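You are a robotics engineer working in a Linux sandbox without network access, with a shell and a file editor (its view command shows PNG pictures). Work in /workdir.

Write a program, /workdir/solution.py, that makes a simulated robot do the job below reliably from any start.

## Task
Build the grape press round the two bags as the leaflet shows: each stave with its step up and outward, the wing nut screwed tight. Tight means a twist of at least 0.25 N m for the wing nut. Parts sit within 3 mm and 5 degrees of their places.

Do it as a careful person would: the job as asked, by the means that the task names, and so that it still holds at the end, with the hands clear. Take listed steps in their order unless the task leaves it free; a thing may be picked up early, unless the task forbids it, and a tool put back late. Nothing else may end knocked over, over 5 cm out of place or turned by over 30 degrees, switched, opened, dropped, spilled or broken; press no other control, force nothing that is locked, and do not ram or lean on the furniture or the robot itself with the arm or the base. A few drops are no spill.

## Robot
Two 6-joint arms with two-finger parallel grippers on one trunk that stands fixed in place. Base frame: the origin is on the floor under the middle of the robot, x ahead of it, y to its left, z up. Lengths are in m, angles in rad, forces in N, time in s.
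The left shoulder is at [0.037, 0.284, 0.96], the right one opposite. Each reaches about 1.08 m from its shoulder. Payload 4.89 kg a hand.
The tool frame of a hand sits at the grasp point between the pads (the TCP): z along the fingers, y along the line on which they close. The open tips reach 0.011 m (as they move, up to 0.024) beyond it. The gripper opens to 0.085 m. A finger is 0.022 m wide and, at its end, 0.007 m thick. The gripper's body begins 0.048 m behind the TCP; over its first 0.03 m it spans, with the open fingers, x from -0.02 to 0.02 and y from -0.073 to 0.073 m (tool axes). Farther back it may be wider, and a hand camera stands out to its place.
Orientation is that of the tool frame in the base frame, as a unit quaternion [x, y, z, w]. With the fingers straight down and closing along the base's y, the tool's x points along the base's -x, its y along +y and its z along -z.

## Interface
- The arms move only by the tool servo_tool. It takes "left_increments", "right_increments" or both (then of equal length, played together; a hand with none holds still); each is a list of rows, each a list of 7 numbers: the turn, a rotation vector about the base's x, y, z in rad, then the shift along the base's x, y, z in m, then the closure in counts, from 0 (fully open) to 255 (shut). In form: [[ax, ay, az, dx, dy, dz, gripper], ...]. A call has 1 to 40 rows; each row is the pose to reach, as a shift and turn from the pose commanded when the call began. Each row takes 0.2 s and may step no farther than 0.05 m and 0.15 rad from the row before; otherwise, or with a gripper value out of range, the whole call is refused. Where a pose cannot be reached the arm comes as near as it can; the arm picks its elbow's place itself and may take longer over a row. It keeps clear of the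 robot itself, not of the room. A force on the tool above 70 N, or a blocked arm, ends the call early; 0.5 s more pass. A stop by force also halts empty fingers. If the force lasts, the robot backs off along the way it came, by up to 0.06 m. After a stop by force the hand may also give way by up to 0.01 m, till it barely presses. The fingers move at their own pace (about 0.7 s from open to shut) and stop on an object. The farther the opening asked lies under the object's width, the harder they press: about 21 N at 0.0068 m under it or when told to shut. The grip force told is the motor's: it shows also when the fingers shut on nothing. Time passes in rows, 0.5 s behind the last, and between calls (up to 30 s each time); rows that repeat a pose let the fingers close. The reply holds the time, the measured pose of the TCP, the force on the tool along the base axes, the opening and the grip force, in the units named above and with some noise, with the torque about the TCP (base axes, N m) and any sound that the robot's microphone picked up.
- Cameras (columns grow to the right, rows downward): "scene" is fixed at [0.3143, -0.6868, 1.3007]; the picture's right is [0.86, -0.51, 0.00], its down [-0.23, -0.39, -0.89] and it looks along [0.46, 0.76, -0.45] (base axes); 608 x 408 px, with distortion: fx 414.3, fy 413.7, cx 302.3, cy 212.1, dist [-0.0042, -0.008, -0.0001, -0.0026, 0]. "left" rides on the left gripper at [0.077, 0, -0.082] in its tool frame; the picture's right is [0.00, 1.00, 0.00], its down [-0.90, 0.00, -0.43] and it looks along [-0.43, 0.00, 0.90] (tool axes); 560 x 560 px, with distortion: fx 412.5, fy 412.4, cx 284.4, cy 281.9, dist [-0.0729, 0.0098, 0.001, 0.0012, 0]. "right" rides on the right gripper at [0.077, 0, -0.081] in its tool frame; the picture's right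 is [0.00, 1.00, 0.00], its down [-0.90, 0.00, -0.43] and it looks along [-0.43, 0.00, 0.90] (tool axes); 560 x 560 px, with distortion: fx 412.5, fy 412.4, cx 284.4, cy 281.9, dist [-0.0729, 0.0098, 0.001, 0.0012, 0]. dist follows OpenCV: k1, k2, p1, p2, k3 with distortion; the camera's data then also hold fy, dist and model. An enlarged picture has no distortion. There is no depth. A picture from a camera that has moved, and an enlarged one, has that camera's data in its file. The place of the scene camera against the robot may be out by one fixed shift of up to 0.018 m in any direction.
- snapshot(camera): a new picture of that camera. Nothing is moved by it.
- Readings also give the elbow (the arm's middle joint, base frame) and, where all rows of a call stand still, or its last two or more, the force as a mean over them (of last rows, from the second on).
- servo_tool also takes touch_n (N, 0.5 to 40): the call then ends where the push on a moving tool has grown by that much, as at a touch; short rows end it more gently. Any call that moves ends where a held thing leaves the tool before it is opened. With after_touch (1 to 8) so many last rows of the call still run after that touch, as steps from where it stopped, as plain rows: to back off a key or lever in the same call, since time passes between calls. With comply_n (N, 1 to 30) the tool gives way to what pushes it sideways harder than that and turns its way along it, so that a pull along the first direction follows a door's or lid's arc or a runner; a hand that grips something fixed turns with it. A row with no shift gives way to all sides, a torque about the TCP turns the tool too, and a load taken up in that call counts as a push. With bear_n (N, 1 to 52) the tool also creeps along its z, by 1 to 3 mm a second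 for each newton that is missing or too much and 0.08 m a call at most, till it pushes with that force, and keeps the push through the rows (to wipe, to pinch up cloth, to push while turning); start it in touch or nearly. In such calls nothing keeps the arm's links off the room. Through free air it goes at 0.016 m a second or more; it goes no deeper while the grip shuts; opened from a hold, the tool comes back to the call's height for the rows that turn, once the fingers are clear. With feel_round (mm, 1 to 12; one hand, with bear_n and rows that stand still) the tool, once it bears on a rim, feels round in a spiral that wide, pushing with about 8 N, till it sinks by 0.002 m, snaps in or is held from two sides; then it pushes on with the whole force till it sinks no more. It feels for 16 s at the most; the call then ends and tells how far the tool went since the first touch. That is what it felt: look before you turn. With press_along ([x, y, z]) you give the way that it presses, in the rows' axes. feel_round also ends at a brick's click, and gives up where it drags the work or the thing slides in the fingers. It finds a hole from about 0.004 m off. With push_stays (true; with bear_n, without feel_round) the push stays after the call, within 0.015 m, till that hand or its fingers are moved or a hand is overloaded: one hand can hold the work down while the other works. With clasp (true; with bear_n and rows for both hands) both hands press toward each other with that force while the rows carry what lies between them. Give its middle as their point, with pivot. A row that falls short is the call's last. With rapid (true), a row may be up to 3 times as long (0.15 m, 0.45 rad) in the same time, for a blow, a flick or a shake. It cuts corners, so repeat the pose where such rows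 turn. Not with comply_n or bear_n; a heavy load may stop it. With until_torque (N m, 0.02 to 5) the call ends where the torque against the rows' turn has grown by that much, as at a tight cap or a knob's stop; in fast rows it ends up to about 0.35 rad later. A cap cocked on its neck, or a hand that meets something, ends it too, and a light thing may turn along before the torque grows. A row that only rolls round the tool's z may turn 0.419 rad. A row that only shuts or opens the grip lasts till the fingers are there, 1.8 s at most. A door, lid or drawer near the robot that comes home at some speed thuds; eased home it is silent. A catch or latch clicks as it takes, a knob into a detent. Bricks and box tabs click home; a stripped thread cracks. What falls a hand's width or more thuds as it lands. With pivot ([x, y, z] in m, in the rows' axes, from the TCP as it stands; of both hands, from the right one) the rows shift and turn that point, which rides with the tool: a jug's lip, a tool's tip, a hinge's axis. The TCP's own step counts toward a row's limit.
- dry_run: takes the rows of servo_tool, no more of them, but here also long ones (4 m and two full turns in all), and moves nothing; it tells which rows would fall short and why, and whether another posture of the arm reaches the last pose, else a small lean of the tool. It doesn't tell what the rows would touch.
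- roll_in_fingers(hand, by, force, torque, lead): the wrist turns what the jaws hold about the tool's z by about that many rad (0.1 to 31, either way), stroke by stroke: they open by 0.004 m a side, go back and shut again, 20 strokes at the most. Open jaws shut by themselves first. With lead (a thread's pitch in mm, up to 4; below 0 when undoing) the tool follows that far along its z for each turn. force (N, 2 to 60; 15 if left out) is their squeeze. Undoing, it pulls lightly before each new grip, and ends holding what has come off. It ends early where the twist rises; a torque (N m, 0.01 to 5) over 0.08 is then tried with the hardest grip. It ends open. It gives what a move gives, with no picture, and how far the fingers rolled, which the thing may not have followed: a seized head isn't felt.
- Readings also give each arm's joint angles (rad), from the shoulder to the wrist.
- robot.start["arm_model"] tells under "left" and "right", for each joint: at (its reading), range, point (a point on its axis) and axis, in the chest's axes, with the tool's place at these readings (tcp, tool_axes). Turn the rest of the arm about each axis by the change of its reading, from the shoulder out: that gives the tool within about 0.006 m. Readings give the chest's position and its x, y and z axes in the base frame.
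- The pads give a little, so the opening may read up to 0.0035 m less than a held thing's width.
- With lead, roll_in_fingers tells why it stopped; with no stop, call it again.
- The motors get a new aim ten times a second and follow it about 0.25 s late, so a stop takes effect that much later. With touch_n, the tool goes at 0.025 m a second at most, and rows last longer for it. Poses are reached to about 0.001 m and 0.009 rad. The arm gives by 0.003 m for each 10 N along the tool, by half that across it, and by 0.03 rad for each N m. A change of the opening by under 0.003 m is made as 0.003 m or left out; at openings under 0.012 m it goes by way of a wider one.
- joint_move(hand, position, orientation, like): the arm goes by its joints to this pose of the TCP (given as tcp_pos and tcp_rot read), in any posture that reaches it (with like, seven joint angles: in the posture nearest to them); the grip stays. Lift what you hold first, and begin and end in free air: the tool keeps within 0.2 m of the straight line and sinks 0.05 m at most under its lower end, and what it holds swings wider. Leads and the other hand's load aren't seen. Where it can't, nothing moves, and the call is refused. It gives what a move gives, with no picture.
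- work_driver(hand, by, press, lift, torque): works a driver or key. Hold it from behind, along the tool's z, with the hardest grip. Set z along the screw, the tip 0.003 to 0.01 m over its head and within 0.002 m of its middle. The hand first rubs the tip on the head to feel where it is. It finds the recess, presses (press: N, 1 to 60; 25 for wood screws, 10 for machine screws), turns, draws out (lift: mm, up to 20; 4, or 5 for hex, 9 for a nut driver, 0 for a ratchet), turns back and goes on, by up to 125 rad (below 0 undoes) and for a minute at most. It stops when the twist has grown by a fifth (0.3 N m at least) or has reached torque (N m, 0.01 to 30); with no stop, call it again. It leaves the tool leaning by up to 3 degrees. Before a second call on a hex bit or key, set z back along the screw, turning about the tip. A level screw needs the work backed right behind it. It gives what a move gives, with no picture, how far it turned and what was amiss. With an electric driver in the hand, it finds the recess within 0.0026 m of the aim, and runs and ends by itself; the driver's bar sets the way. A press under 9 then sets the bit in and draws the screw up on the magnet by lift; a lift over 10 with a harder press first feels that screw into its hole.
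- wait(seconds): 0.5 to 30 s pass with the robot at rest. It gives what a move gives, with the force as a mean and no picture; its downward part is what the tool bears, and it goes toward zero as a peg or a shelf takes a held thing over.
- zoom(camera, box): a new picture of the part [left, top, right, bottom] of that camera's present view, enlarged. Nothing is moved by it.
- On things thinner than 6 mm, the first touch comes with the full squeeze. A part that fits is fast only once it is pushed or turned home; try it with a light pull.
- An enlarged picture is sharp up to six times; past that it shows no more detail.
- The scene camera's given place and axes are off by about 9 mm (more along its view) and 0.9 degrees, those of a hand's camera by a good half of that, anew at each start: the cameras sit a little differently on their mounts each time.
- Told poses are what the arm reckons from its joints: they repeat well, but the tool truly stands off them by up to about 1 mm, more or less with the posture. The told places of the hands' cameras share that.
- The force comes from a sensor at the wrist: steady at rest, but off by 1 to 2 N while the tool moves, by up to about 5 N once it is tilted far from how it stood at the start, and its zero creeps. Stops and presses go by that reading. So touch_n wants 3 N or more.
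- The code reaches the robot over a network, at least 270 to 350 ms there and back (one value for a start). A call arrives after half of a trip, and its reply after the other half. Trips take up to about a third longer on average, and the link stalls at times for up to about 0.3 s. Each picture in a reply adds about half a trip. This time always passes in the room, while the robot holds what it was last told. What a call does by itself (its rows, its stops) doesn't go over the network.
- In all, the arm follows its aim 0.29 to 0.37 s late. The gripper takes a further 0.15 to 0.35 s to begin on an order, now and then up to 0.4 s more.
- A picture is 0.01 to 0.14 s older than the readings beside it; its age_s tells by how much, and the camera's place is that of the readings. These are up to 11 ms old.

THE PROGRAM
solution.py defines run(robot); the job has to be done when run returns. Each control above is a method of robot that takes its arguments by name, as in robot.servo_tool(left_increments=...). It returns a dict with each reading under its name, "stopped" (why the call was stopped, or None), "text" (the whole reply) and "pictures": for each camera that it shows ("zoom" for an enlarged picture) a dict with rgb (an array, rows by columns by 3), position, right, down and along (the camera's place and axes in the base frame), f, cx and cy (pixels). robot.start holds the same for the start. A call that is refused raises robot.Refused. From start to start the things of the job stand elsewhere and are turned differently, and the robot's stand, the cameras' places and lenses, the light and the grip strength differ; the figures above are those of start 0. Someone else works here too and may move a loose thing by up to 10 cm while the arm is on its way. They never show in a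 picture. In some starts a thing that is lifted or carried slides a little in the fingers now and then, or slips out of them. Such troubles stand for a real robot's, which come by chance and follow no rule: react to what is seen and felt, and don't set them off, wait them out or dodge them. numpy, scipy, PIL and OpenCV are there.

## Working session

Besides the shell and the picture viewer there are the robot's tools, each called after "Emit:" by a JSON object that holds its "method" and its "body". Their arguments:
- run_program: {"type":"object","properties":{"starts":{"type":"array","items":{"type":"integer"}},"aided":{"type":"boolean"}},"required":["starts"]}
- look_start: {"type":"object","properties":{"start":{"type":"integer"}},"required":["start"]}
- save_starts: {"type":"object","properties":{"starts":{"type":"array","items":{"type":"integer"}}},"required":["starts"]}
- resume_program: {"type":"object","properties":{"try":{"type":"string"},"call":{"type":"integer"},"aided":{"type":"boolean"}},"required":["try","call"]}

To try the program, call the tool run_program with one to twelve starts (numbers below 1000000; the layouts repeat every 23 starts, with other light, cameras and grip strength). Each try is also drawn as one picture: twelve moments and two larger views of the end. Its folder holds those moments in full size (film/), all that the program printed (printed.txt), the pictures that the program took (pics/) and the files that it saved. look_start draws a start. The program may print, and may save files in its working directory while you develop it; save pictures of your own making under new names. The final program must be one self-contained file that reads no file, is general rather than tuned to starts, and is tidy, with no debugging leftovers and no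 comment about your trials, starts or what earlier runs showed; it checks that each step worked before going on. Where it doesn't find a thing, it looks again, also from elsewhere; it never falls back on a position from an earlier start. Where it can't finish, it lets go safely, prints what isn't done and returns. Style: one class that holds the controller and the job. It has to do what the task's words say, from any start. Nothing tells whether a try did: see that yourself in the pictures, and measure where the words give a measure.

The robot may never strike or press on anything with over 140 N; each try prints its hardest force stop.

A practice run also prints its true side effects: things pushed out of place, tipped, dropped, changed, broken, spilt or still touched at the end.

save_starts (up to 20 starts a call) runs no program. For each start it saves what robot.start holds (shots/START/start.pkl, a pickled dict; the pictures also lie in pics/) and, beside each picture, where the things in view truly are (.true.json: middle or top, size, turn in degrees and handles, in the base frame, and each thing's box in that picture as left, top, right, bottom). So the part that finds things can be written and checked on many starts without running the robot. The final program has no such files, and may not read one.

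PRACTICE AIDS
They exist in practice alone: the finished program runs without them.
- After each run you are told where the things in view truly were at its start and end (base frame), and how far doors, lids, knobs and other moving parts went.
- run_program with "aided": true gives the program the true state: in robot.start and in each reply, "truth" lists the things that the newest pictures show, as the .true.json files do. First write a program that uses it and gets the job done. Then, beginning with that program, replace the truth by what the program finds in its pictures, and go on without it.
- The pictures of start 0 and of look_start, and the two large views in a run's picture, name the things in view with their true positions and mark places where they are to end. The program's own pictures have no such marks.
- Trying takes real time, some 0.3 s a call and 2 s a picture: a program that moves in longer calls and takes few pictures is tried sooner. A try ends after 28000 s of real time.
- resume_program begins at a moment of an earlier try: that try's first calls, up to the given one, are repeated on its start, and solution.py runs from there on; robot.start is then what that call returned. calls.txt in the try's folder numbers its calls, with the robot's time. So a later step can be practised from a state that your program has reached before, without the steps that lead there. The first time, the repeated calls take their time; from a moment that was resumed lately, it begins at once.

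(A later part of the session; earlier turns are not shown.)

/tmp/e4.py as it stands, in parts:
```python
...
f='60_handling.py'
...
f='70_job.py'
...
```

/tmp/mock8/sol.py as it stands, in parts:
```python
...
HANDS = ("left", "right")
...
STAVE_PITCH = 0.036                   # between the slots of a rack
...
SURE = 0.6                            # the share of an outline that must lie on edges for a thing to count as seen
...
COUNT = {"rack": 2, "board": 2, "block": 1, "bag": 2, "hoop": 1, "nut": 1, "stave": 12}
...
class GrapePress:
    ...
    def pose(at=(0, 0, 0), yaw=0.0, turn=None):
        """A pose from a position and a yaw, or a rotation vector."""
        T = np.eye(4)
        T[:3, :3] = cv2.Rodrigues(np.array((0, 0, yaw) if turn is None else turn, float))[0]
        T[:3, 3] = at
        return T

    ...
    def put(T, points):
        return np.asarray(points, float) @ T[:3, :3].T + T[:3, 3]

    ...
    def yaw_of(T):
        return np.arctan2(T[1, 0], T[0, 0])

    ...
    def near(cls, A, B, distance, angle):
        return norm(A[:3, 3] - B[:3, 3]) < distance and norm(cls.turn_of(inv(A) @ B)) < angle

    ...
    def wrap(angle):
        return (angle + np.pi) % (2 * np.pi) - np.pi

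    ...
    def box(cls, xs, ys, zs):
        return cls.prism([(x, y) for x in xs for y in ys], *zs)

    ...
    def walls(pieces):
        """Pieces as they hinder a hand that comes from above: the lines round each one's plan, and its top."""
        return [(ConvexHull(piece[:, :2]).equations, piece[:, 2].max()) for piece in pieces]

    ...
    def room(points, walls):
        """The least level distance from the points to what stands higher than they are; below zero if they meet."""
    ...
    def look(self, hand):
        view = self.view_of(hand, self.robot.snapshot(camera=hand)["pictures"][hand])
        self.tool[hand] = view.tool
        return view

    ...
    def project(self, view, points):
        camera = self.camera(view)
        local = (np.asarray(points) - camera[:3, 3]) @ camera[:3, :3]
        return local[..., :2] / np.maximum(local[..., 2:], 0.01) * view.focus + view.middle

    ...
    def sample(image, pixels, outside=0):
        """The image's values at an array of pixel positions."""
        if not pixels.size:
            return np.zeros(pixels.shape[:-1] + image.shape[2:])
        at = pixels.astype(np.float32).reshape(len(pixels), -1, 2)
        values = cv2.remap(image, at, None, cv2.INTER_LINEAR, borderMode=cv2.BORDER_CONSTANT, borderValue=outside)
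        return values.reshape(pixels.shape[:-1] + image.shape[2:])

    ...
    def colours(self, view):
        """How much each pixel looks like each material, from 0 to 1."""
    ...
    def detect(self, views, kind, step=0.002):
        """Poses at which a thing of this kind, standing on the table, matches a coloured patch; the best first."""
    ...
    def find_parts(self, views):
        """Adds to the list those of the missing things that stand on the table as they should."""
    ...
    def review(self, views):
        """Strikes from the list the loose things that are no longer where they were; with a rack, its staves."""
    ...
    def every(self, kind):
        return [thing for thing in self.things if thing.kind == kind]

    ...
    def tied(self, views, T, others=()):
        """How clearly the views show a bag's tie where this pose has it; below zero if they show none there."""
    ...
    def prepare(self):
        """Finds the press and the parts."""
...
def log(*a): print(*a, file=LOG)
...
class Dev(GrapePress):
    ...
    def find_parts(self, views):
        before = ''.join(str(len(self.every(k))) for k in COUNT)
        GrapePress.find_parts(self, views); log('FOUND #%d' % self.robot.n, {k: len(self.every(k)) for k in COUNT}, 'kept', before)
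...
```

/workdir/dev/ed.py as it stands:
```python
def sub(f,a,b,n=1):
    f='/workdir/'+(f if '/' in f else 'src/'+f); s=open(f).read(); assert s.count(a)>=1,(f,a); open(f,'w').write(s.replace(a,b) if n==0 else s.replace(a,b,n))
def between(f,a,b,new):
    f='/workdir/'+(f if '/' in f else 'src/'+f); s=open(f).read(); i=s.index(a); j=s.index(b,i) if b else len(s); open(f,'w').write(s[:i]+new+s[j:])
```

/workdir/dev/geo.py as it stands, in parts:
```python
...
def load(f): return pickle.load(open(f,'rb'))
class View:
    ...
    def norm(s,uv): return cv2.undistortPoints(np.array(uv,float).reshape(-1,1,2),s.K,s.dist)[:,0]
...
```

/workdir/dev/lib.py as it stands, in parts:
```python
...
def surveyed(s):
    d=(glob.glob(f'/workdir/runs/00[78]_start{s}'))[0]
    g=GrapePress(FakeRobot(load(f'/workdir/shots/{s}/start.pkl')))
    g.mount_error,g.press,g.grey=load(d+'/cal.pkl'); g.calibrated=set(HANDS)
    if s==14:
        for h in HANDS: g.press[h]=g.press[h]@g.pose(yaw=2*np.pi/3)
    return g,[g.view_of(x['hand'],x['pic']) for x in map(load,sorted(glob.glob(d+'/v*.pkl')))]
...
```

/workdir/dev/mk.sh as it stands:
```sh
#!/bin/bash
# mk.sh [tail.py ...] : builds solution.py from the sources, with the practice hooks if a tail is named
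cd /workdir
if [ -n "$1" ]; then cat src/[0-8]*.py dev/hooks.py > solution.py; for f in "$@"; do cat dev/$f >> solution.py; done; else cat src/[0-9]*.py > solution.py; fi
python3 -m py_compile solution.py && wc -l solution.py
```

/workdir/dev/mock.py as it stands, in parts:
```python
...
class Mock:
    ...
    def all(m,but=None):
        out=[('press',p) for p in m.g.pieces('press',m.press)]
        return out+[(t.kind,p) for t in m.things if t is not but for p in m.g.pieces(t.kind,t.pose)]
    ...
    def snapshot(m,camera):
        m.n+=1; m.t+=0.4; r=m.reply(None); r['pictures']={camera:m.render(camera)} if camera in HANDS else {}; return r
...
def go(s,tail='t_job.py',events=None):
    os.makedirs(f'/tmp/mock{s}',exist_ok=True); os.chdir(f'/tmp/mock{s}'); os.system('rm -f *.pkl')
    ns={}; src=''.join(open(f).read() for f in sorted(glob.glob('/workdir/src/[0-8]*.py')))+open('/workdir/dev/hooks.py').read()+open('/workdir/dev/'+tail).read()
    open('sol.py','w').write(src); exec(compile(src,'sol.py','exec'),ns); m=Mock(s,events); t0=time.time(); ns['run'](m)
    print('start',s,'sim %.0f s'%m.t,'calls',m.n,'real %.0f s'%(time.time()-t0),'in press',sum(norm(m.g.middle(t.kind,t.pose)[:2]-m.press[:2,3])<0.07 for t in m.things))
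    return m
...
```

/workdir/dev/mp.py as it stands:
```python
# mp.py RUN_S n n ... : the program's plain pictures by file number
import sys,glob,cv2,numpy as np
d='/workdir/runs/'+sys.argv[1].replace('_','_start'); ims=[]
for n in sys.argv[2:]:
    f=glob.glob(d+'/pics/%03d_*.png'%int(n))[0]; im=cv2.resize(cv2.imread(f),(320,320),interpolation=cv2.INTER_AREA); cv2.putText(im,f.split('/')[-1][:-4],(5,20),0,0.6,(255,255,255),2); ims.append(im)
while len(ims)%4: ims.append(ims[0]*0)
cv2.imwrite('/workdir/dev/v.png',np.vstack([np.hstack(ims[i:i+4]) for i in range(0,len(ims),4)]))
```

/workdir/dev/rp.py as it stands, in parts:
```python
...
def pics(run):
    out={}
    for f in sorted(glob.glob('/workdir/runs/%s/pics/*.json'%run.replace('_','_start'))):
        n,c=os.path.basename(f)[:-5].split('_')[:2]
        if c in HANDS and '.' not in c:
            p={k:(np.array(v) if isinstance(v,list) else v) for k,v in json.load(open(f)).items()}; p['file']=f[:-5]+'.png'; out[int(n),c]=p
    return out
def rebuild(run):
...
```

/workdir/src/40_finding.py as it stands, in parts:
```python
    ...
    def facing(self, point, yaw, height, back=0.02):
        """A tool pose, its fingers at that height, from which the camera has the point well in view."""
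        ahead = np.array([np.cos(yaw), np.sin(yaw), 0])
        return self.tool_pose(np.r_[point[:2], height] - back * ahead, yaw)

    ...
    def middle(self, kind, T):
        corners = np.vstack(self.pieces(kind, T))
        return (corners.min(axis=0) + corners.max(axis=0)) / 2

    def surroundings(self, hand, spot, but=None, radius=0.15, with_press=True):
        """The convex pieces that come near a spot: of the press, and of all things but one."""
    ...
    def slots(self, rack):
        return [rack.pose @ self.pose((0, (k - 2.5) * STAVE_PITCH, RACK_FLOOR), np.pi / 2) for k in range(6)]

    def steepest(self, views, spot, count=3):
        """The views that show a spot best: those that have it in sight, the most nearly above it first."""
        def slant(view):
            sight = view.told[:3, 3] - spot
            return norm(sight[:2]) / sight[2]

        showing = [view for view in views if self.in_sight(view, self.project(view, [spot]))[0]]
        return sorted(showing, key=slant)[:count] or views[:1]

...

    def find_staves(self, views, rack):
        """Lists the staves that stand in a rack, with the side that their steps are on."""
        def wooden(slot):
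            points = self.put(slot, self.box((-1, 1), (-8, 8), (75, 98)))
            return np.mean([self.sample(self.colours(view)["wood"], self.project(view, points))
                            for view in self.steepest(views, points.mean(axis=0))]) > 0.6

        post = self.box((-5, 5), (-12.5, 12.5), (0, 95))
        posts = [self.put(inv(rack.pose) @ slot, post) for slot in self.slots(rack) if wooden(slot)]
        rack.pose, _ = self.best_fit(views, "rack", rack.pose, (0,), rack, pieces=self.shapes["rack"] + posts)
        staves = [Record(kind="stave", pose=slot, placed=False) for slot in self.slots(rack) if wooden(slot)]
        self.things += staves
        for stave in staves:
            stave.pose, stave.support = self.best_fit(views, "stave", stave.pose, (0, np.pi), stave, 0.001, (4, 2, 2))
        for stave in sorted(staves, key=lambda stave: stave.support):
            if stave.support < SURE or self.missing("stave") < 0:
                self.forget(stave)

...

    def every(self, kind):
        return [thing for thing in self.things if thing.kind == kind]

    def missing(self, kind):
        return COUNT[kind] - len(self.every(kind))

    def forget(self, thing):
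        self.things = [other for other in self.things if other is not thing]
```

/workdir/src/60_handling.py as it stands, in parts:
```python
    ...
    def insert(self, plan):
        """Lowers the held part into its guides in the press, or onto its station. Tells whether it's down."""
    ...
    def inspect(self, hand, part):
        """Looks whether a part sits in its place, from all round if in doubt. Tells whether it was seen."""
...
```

```bash
cd /workdir/dev; cat > /tmp/r153b.py <<'E'
from rp import *
import time
g,view=rebuild('028_153')
g.things=[]
def show(tag):
    print(tag,{k:len(g.every(k)) for k in COUNT})
    for t in g.things:
        if t.kind in('rack','stave') and t.pose[1,3]<0.12: print('   ',t.kind,np.round(t.pose[:2,3]*1000),round(np.degrees(g.yaw_of(t.pose))),getattr(t,'support',''))
bf=g.best_fit
def best_fit(views,kind,T,*a,**k):
    R,s=bf(views,kind,T,*a,**k)
    if kind in('rack','stave') and T[1,3]<0.12: print('  fit',kind,np.round(T[:2,3]*1000),round(np.degrees(g.yaw_of(T))),'->',np.round(R[:2,3]*1000),round(np.degrees(g.yaw_of(R))),'%.2f'%s)
    return R,s
g.best_fit=best_fit
for ns in ([5,6,8,9],[68,69,71,72],[103,104,106,107],[137,138,140,141]):
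    vs=[view(n) for n in ns]
    if ns[0]==5: g.calibrated=set(); vs=[view(n) for n in ns]; g.calibrated=set(HANDS)
    g.review(vs); print('after review',{k:len(g.every(k)) for k in COUNT})
    print([(round(s,2),np.round(T[:2,3]*1000),round(np.degrees(g.yaw_of(T)))) for s,T in g.detect(vs,'rack')])
    g.find_parts(vs); show(ns)
E
OMP_NUM_THREADS=1 PYTHONPATH=.:$PYTHONPATH python3 /tmp/r153b.py 2>&1 | sed 's/np.float[36][24]//g; s/array//g'; rm -f v.png; python3 mp.py 028_153 8 9 71 72 229 230 405 406
```

```text
after review {'rack': 0, 'board': 0, 'block': 0, 'bag': 0, 'hoop': 0, 'nut': 0, 'stave': 0}
[((0.94), ([662.,  -2.]), 7), ((0.79), ([658.,  38.]), 7), ((0.75), ([666., -34.]), 7), ((0.74), ([780., 404.]), 0), ((0.61), ([780., 372.]), 0), ((0.6), ([780., 436.]), 0), ((0.38), ([ 756., -186.]), 68), ((0.38), ([ 814., -210.]), 68), ((0.38), ([ 848., -224.]), 68), ((0.38), ([ 804., -332.]), 53), ((0.38), ([ 770., -306.]), 53), ((0.38), ([ 838., -358.]), 53)]
  fit rack [662.  -2.] 7 -> [662.  -3.] 7 0.91
  fit rack [662.  -3.] 7 -> [662.  -2.] 7 0.93
  fit stave [673. -91.] 97 -> [673. -92.] -83 1.00
  fit stave [669. -55.] 97 -> [669. -57.] -83 1.00
  fit stave [664. -20.] 97 -> [665. -19.] 97 0.82
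  fit stave [660.  16.] 97 -> [660.  16.] 97 0.82
  fit stave [656.  52.] 97 -> [656.  52.] 97 0.81
  fit stave [651.  88.] 97 -> [651.  88.] 96 0.82
[5, 6, 8, 9] {'rack': 2, 'board': 2, 'block': 1, 'bag': 2, 'hoop': 1, 'nut': 1, 'stave': 12}
    rack [662.  -2.] 7 
    stave [673. -92.] -83 1.0000000000000002
    stave [669. -57.] -83 1.0
    stave [665. -19.] 97 0.8225470265925308
    stave [660.  16.] 97 0.8214346193882086
    stave [656.  52.] 97 0.8068083573794874
    stave [651.  88.] 96 0.8175501352358133
  fit rack [662.  -2.] 7 -> [662.  -2.] 7 0.96
  fit stave [673. -92.] -83 -> [673. -92.] -83 0.85
  fit stave [669. -57.] -83 -> [669. -57.] -83 1.00
  fit stave [665. -19.] 97 -> [664. -16.] 97 0.81
  fit stave [660.  16.] 97 -> [660.  20.] 97 0.77
  fit stave [656.  52.] 97 -> [655.  56.] 97 0.87
  fit stave [651.  88.] 96 -> [651.  92.] 96 0.93
after review {'rack': 2, 'board': 2, 'block': 1, 'bag': 0, 'hoop': 1, 'nut': 1, 'stave': 10}
[((0.93), ([662.,  -2.]), 7), ((0.79), ([658.,  38.]), 7), ((0.75), ([666., -34.]), 7), ((0.74), ([780., 404.]), 0), ((0.61), ([780., 372.]), 0), ((0.59), ([780., 436.]), 0), ((0.38), ([ 762., -188.]), 68), ((0.38), ([ 810., -208.]), 68), ((0.38), ([ 844., -222.]), 68), ((0.38), ([ 802., -330.]), 53), ((0.38), ([ 768., -304.]), 53), ((0.38), ([ 836., -356.]), 53)]
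[68, 69, 71, 72] {'rack': 2, 'board': 2, 'block': 1, 'bag': 0, 'hoop': 1, 'nut': 1, 'stave': 10}
    rack [662.  -2.] 7 
    stave [673. -92.] -83 1.0000000000000002
    stave [669. -57.] -83 1.0
    stave [665. -19.] 97 0.8225470265925308
    stave [660.  16.] 97 0.8214346193882086
  fit rack [662.  -2.] 7 -> [662.  -2.] 7 0.88
  fit stave [673. -92.] -83 -> [674. -93.] -83 0.91
  fit stave [669. -57.] -83 -> [669. -57.] -83 0.87
  fit stave [665. -19.] 97 -> [664. -17.] 98 0.89
  fit stave [660.  16.] 97 -> [660.  20.] 97 0.73
after review {'rack': 2, 'board': 2, 'block': 1, 'bag': 0, 'hoop': 1, 'nut': 1, 'stave': 10}
[((0.9), ([662.,  -2.]), 7), ((0.79), ([658.,  30.]), 7), ((0.78), ([780., 404.]), 0), ((0.72), ([666., -34.]), 7), ((0.67), ([780., 372.]), 0), ((0.67), ([780., 436.]), 0), ((0.38), ([ 808., -334.]), 53), ((0.38), ([ 774., -308.]), 53), ((0.38), ([ 844., -362.]), 53), ((0.38), ([ 772., -192.]), 68), ((0.38), ([ 806., -206.]), 68), ((0.38), ([ 840., -220.]), 68)]
[103, 104, 106, 107] {'rack': 2, 'board': 2, 'block': 1, 'bag': 0, 'hoop': 1, 'nut': 1, 'stave': 10}
    rack [662.  -2.] 7 
    stave [673. -92.] -83 1.0000000000000002
    stave [669. -57.] -83 1.0
    stave [665. -19.] 97 0.8225470265925308
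    stave [660.  16.] 97 0.8214346193882086
  fit rack [662.  -2.] 7 -> [663.  -3.] 7 0.91
  fit stave [673. -92.] -83 -> [674. -93.] -83 1.00
  fit stave [669. -57.] -83 -> [669. -57.] -83 0.88
  fit stave [665. -19.] 97 -> [665. -16.] 97 0.54
  fit stave [660.  16.] 97 -> [661.  21.] 97 0.77
after review {'rack': 2, 'board': 2, 'block': 1, 'bag': 0, 'hoop': 1, 'nut': 1, 'stave': 9}
[((0.86), ([664.,  -4.]), 7), ((0.76), ([668., -36.]), 7), ((0.75), ([662.,  28.]), 7), ((0.75), ([780., 402.]), 0), ((0.58), ([780., 434.]), 0), ((0.58), ([780., 370.]), 0), ((0.39), ([ 810., -208.]), 68), ((0.39), ([ 848., -224.]), 68), ((0.38), ([ 806., -334.]), 53), ((0.38), ([ 772., -308.]), 53), ((0.38), ([ 840., -360.]), 53), ((0.38), ([ 762., -182.]), 60)]
[137, 138, 140, 141] {'rack': 2, 'board': 2, 'block': 1, 'bag': 0, 'hoop': 1, 'nut': 1, 'stave': 9}
    rack [662.  -2.] 7 
    stave [673. -92.] -83 1.0000000000000002
    stave [669. -57.] -83 1.0
    stave [665. -19.] 97 0.8225470265925308
```

View /workdir/dev/v.png

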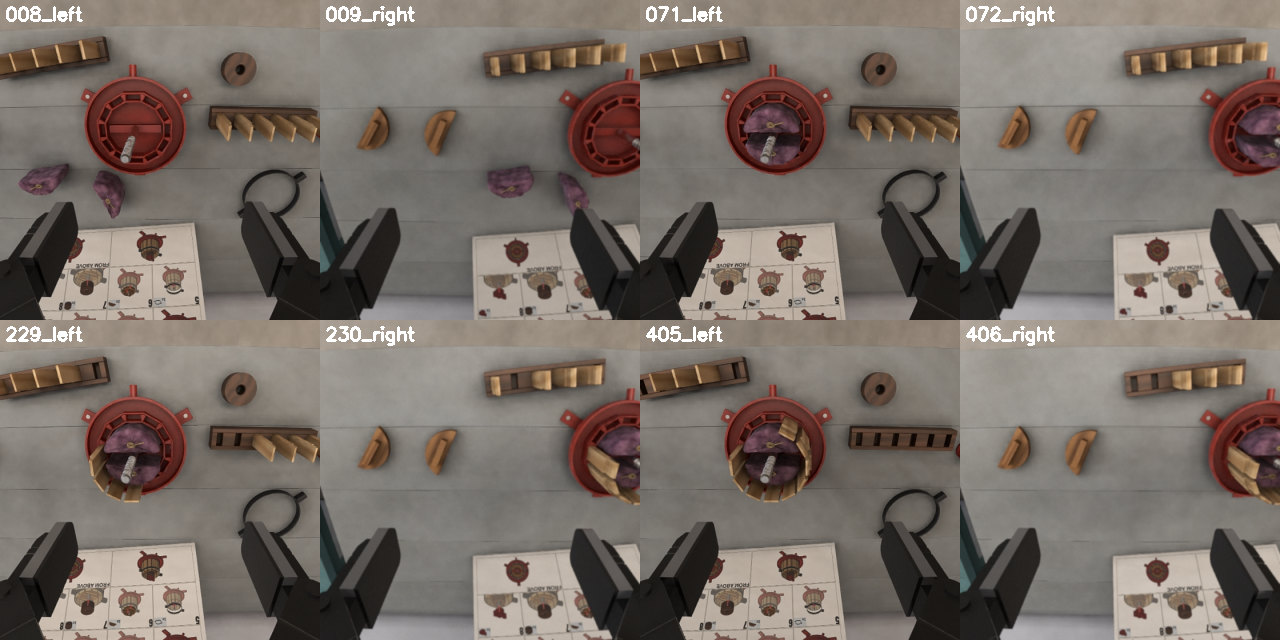

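```bash
cd /workdir; cat > /tmp/e1.py <<'E'
import sys; sys.path.insert(0,'/workdir/dev')
from ed import *
F='40_finding.py'
import inspect; print(inspect.getsource(sub)); print(inspect.getsource(between))
E
python3 /tmp/e1.py; grep -n "find_parts\|find_staves\|look_round\|def " dev/mock.py | head -50
```

```text
def sub(f,a,b,n=1):
    f='/workdir/'+(f if '/' in f else 'src/'+f); s=open(f).read(); assert s.count(a)>=1,(f,a); open(f,'w').write(s.replace(a,b) if n==0 else s.replace(a,b,n))

def between(f,a,b,new):
    f='/workdir/'+(f if '/' in f else 'src/'+f); s=open(f).read(); i=s.index(a); j=s.index(b,i) if b else len(s); open(f,'w').write(s[:i]+new+s[j:])

9:    def __init__(m,s,events=None):
12:            g,view=rp.rebuild(run); g.find_parts([view(k) for k in list(rp.pics(run))[2:6]]); assert len(g.things)==21,len(g.things)
16:        else: g,vs=surveyed(s); g.find_parts(vs[2:6])
23:    def reply(m,stop):
28:    def all(m,but=None):
31:    def render(m,h):
53:    def snapshot(m,camera):
55:    def wait(m,seconds): m.n+=1; m.t+=seconds; return m.reply(None)
56:    def floor(m,t):
61:    def gap(m,t): return np.vstack(m.g.pieces(t.kind,t.pose))[:,2].min()-TABLE-m.floor(t)
62:    def grip(m,h,o):
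80:    def check(m,h):
97:    def warn(m,text,key):
99:    def servo_tool(m,left_increments=None,right_increments=None,touch_n=None,rapid=False,bear_n=None,until_torque=None,**k):
130:def go(s,tail='t_job.py',events=None):
```

```bash
cd /workdir; cat > /tmp/e1.py <<'E'
import sys; sys.path.insert(0,'/workdir/dev')
from ed import *
F='40_finding.py'
between(F,'    def find_staves(self, views, rack):','    def every(self, kind):','''    def side_views(self, rack):
        """Views of a rack from its side, where the staves' steps stand out."""
        hand = min(HANDS, key=lambda hand: norm(rack.pose[:3, 3] - self.shoulder[hand]))
        across, views = self.wrap(2 * self.yaw_of(rack.pose)) / 2, []
        for along in (-1.5 * STAVE_PITCH, 1.5 * STAVE_PITCH):
            self.go(hand, self.facing(self.put(rack.pose, (0, along, 0)), across, 1.0, 0.06))
            views.append(self.look(hand))
        return views

    def find_staves(self, views, rack):
        """Adds to the list the staves that stand in a rack, with the side that their steps are on."""
        def wooden(slot):
            points = self.put(slot, self.box((-1, 1), (-8, 8), (75, 98)))
            return np.mean([self.sample(self.colours(view)["wood"], self.project(view, points))
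                            for view in self.steepest(sides, points.mean(axis=0))]) > 0.6

        sides, post = self.side_views(rack), self.box((-5, 5), (-12.5, 12.5), (0, 95))
        posts = [self.put(inv(rack.pose) @ slot, post) for slot in self.slots(rack) if wooden(slot)]
        rack.pose, _ = self.best_fit(views, "rack", rack.pose, (0,), rack, pieces=self.shapes["rack"] + posts)
        staves = [Record(kind="stave", pose=slot, placed=False) for slot in self.slots(rack)
                  if wooden(slot) and not self.stave_in(slot)]
        self.things += staves
        for stave in staves:
            stave.pose, stave.support = self.best_fit(sides, "stave", stave.pose, (0, np.pi), stave, 0.001, (6, 4, 2))
        for stave in sorted(staves, key=lambda stave: stave.support):
            if stave.support < SURE or self.missing("stave") < 0:
                self.forget(stave)

    def find_standing(self, views, kind):
        """Adds to the list those of the missing things of a kind that stand on the table as they should."""
        for score, T in self.detect(views, kind) if self.missing(kind) else ():
            if score < 0.5 or not self.missing(kind):
                break
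            spot = self.middle(kind, T)
            if self.room(spot[None] * (1, 1, 0), self.walls(self.surroundings("left", spot))) < 0.005:
                continue
            turns = {"bag": np.arange(10) * np.pi / 5, "nut": (0, np.pi / 2)}.get(kind, (0,))
            T, support = self.best_fit(views, kind, T, turns)
            if support > (0.45 if kind == "rack" else SURE) and (kind != "bag" or self.tied(views, T) >= 0):
                self.things.append(Record(kind=kind, pose=T, placed=False))

    def find_parts(self, views):
        self.find_standing(views, "rack")
        for rack in self.every("rack"):
            if self.missing("stave") and not all(map(self.stave_in, self.slots(rack))):
                self.find_staves(views, rack)
        for kind in ("board", "block", "bag", "hoop", "nut"):
            self.find_standing(views, kind)

    def review(self, views):
        """Strikes from the list the loose things that are no longer where they were; with a rack, its staves."""
        for thing in [thing for thing in self.things if not thing.placed]:
            T, support = self.best_fit(views, thing.kind, thing.pose, (0,), thing, 0.003, (8, 4, 2))
            if support < 0.5 or not self.near(T, thing.pose, 0.004, 0.1):
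                self.forget(thing)
                for slot in self.slots(thing) if thing.kind == "rack" else ():
                    self.forget(self.stave_in(slot))

''')
sub(F,'''    def steepest(self, views, spot, count=3):''','''    def stave_in(self, slot):
        return next((stave for stave in self.every("stave") if norm((stave.pose - slot)[:2, 3]) < 0.008), None)

    def steepest(self, views, spot, count=3):''')
E
python3 /tmp/e1.py; cat > dev/t_racks.py <<'E'
def run(robot):
    g = Dev(robot); bf = g.best_fit
    def best_fit(views, kind, T, turns, *a, **k):
        if kind == 'stave' and len(turns) == 2:
            fits = [bf(views, kind, T, (t,), *a, **k) for t in turns]; b = max(fits, key=lambda f: f[1]); seen.append((b[0], b[1], min(f[1] for f in fits))); return b
        return bf(views, kind, T, turns, *a, **k)
    g.best_fit = best_fit; seen = []
    g.prepare()
    truth = {tuple(t['centre']): t for t in robot.start['truth'] + g.robot.snapshot(camera='scene')['truth'] if 'stave' in t['name']}
    out = []
    for T, s, other in seen:
        t = min(truth.values(), key=lambda t: norm(T[:2, 3] - t['centre'][:2])); d = norm(T[:2, 3] - t['centre'][:2]) * 1000
        wrong = abs(g.wrap(g.yaw_of(T) - np.radians(t['yaw'] - 90))) > 1
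        out.append('%.2f/%.2f %.1f%s' % (s, other, d, ' WRONG' * int(wrong)))
    log('STAVES', ' | '.join(out)); print({k: len(g.every(k)) for k in COUNT})
E
dev/mk.sh t_racks.py; sed -n 1,60p dev/mock.py; sed -n 130,160p dev/mock.py
```

```text
1769 solution.py
# A stand-in robot without physics, for finding code errors and collisions offline.
from lib import *
import lib,copy,time
G=GrapePress; P=G.pose; put=G.put
RGB={'press':(150,55,45),'nut':(150,55,45),'bag':(120,75,105),'hoop':(30,30,30),'stave':(190,145,85),'board':(170,115,60),'block':(110,75,50),'rack':(95,65,42),'hand':(25,25,25)}
class Refused(Exception): pass
class Mock:
    Refused=Refused
    def __init__(m,s,events=None):
        if isinstance(s,str):
            import rp; run,*shift=s.split(':'); s=int(run.split('_')[1])%23
            g,view=rp.rebuild(run); g.find_parts([view(k) for k in list(rp.pics(run))[2:6]]); assert len(g.things)==21,len(g.things)
            S=P((*map(float,shift),0)) if shift else np.eye(4); g.press={h:S@T for h,T in g.press.items()}
            for t in g.things: t.pose=S@t.pose
            st=load(f'/workdir/shots/{s}/start.pkl'); g.mount=G(FakeRobot(st)).mount
        else: g,vs=surveyed(s); g.find_parts(vs[2:6])
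        m.g=g; m.t=0; m.n=0; m.events=events or (lambda m,h:None); m.warned=set()
        m.press=g.press['left']; m.things=[Record(kind=t.kind,pose=t.pose) for t in g.things]
        st=load(f'/workdir/shots/{s}/start.pkl'); m.pic={h:{k:v for k,v in st['pictures'][h].items() if k!='rgb'} for h in HANDS}
        m.tool={h:P(st[h+'_tcp_pos'],turn=Rotation.from_quat(st[h+'_tcp_rot']).as_rotvec()) for h in HANDS}
        m.w={h:0.085 for h in HANDS}; m.held={h:None for h in HANDS}; m.tq={h:0 for h in HANDS}; m.rng=np.random.default_rng(s)
        m.start=dict(st); m.start.update(m.reply(None)); m.start['pictures']={h:m.render(h) for h in HANDS}; m.cloud={}
    def reply(m,stop):
        r=dict(time_s=m.t,stopped=stop,text=stop or '')
        for h in HANDS:
            r.update({h+'_tcp_pos':list(m.tool[h][:3,3]),h+'_tcp_rot':list(Rotation.from_matrix(m.tool[h][:3,:3]).as_quat()),h+'_width':m.w[h],h+'_wrist_force':[0,0,0],h+'_wrist_torque':[0,0,m.tq[h]],h+'_grip_force':0})
        return r
    def all(m,but=None):
        out=[('press',p) for p in m.g.pieces('press',m.press)]
        return out+[(t.kind,p) for t in m.things if t is not but for p in m.g.pieces(t.kind,t.pose)]
    def render(m,h):
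        C=m.tool[h]@m.g.mount[h]; pic=dict(m.pic[h]); pic.update(position=list(C[:3,3]),right=list(C[:3,0]),down=list(C[:3,1]),along=list(C[:3,2]),dist=[0]*5)
        f=np.array([pic['f'],pic.get('fy',pic['f'])]); c=np.array([pic['cx'],pic['cy']])
        u,v=np.meshgrid(np.arange(560),np.arange(560)); D=(np.dstack([(u-c[0])/f[0],(v-c[1])/f[1],np.ones((560,560))])@C[:3,:3].T).astype(np.float32)
        im=np.full((560,560,3),125,np.float32); Z=np.full((560,560),9,np.float32); eye=C[:3,3]
        items=m.all()+[('hand',put(m.tool[h],p)) for p in G.hand_shape(m.w[h])[:8]]
        R=inv(m.press); rim,tan=G.socket_rims()
        items+=[('stave',put(t.pose,p)) for t in m.things if t.kind=='bag' for p in m.g.shapes['tie']]
        for kind,p in items:
            L=(p-eye)@C[:3,:3]
            if L[:,2].min()<0.005: continue
            px=L[:,:2]/L[:,2:]*f+c; a=np.clip(px.min(0).astype(int),0,560); b=np.clip(px.max(0).astype(int)+2,0,560)
            if (b<=a).any(): continue
            E=np.unique(np.round(ConvexHull(p).equations,6),axis=0); S=np.s_[a[1]:b[1],a[0]:b[0]]
            sl=D[S]@E[:,:3].T.astype(np.float32); t=(-(E[:,3]+E[:,:3]@eye)).astype(np.float32)/np.where(sl==0,1e-9,sl)
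            en=np.where(sl<0,t,-1); k=en.argmax(-1); t0=en.max(-1); hit=(t0<np.where(sl>0,t,9).min(-1))&(t0<Z[S])&(t0>0)
            col=np.array(RGB[kind])*(0.72+0.28*E[k[hit],:3]@[0.3,0.25,0.92])[:,None]
            if kind=='press':
                q=put(R,eye+D[S][hit]*t0[hit][:,None]); an=(np.arctan2(q[:,1],q[:,0])+np.pi/12)%(np.pi/6)-np.pi/12; r=np.hypot(q[:,0],q[:,1])*np.cos(an)
                col[(r<0.0526)&(q[:,2]<0.054)]*=0.75; col[(r<0.0075)&(q[:,2]>0.1)]=170
            Z[S][hit]=t0[hit]; im[S][hit]=col
        pic['rgb']=np.clip(cv2.GaussianBlur(im,(0,0),0.8)+m.rng.normal(0,1.5,im.shape),0,255).astype(np.uint8); return pic
    def snapshot(m,camera):
        m.n+=1; m.t+=0.4; r=m.reply(None); r['pictures']={camera:m.render(camera)} if camera in HANDS else {}; return r
    def wait(m,seconds): m.n+=1; m.t+=seconds; return m.reply(None)
    def floor(m,t):
        c=m.g.middle(t.kind,t.pose); r=norm(c[:2]-m.press[:2,3])
        if r<0.07 and t.pose[2,2]>0.9: return dict(bag=FLOOR,stave=FLOOR,hoop=STEP_TOP,board=BAG_TOP,block=BATTEN_TOP,nut=getattr(t,'z',THREAD_TOP))[t.kind]
        if t.kind=='stave' and any(norm(s[:2,3]-c[:2])<0.005 for k in m.things if k.kind=='rack' for s in m.g.slots(k)): return RACK_FLOOR
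        return 0
def go(s,tail='t_job.py',events=None):
    os.makedirs(f'/tmp/mock{s}',exist_ok=True); os.chdir(f'/tmp/mock{s}'); os.system('rm -f *.pkl')
    ns={}; src=''.join(open(f).read() for f in sorted(glob.glob('/workdir/src/[0-8]*.py')))+open('/workdir/dev/hooks.py').read()+open('/workdir/dev/'+tail).read()
    open('sol.py','w').write(src); exec(compile(src,'sol.py','exec'),ns); m=Mock(s,events); t0=time.time(); ns['run'](m)
    print('start',s,'sim %.0f s'%m.t,'calls',m.n,'real %.0f s'%(time.time()-t0),'in press',sum(norm(m.g.middle(t.kind,t.pose)[:2]-m.press[:2,3])<0.07 for t in m.things))
    return m
if __name__=='__main__':
    for s in sys.argv[1:]: go(int(s) if s.isdigit() else s,os.environ.get('TAIL','t_job.py'))
```

```bash
cd /workdir; python3 - <<'E'
import sys; sys.path.insert(0,'/workdir/dev')
from ed import *
sub('dev/mock.py',"g,view=rp.rebuild(run); g.find_parts([view(k) for k in list(rp.pics(run))[2:6]])","g,view=rp.rebuild(run); vs=[view(k) for k in list(rp.pics(run))[2:6]]; g.side_views=lambda r:vs; g.find_parts(vs)")
sub('dev/mock.py',"else: g,vs=surveyed(s); g.find_parts(vs[2:6])","else: g,vs=surveyed(s); g.side_views=lambda r:vs[2:6]; g.find_parts(vs[2:6])")
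E
python3 -c "
import json;d=json.load(open('/workdir/shots/0/pics/000_scene.true.json'));print([t for t in d['things'] if 'stave' in t['name']][0])"
```

```text
{'name': 'basket stave', 'centre': [0.777, 0.506, 0.8], 'size': [0.025, 0.01, 0.108], 'yaw': 177.0, 'tilt': 0, 'foot_top_z': [0.746, 0.854], 'box': [236, 154, 244, 181]}
```

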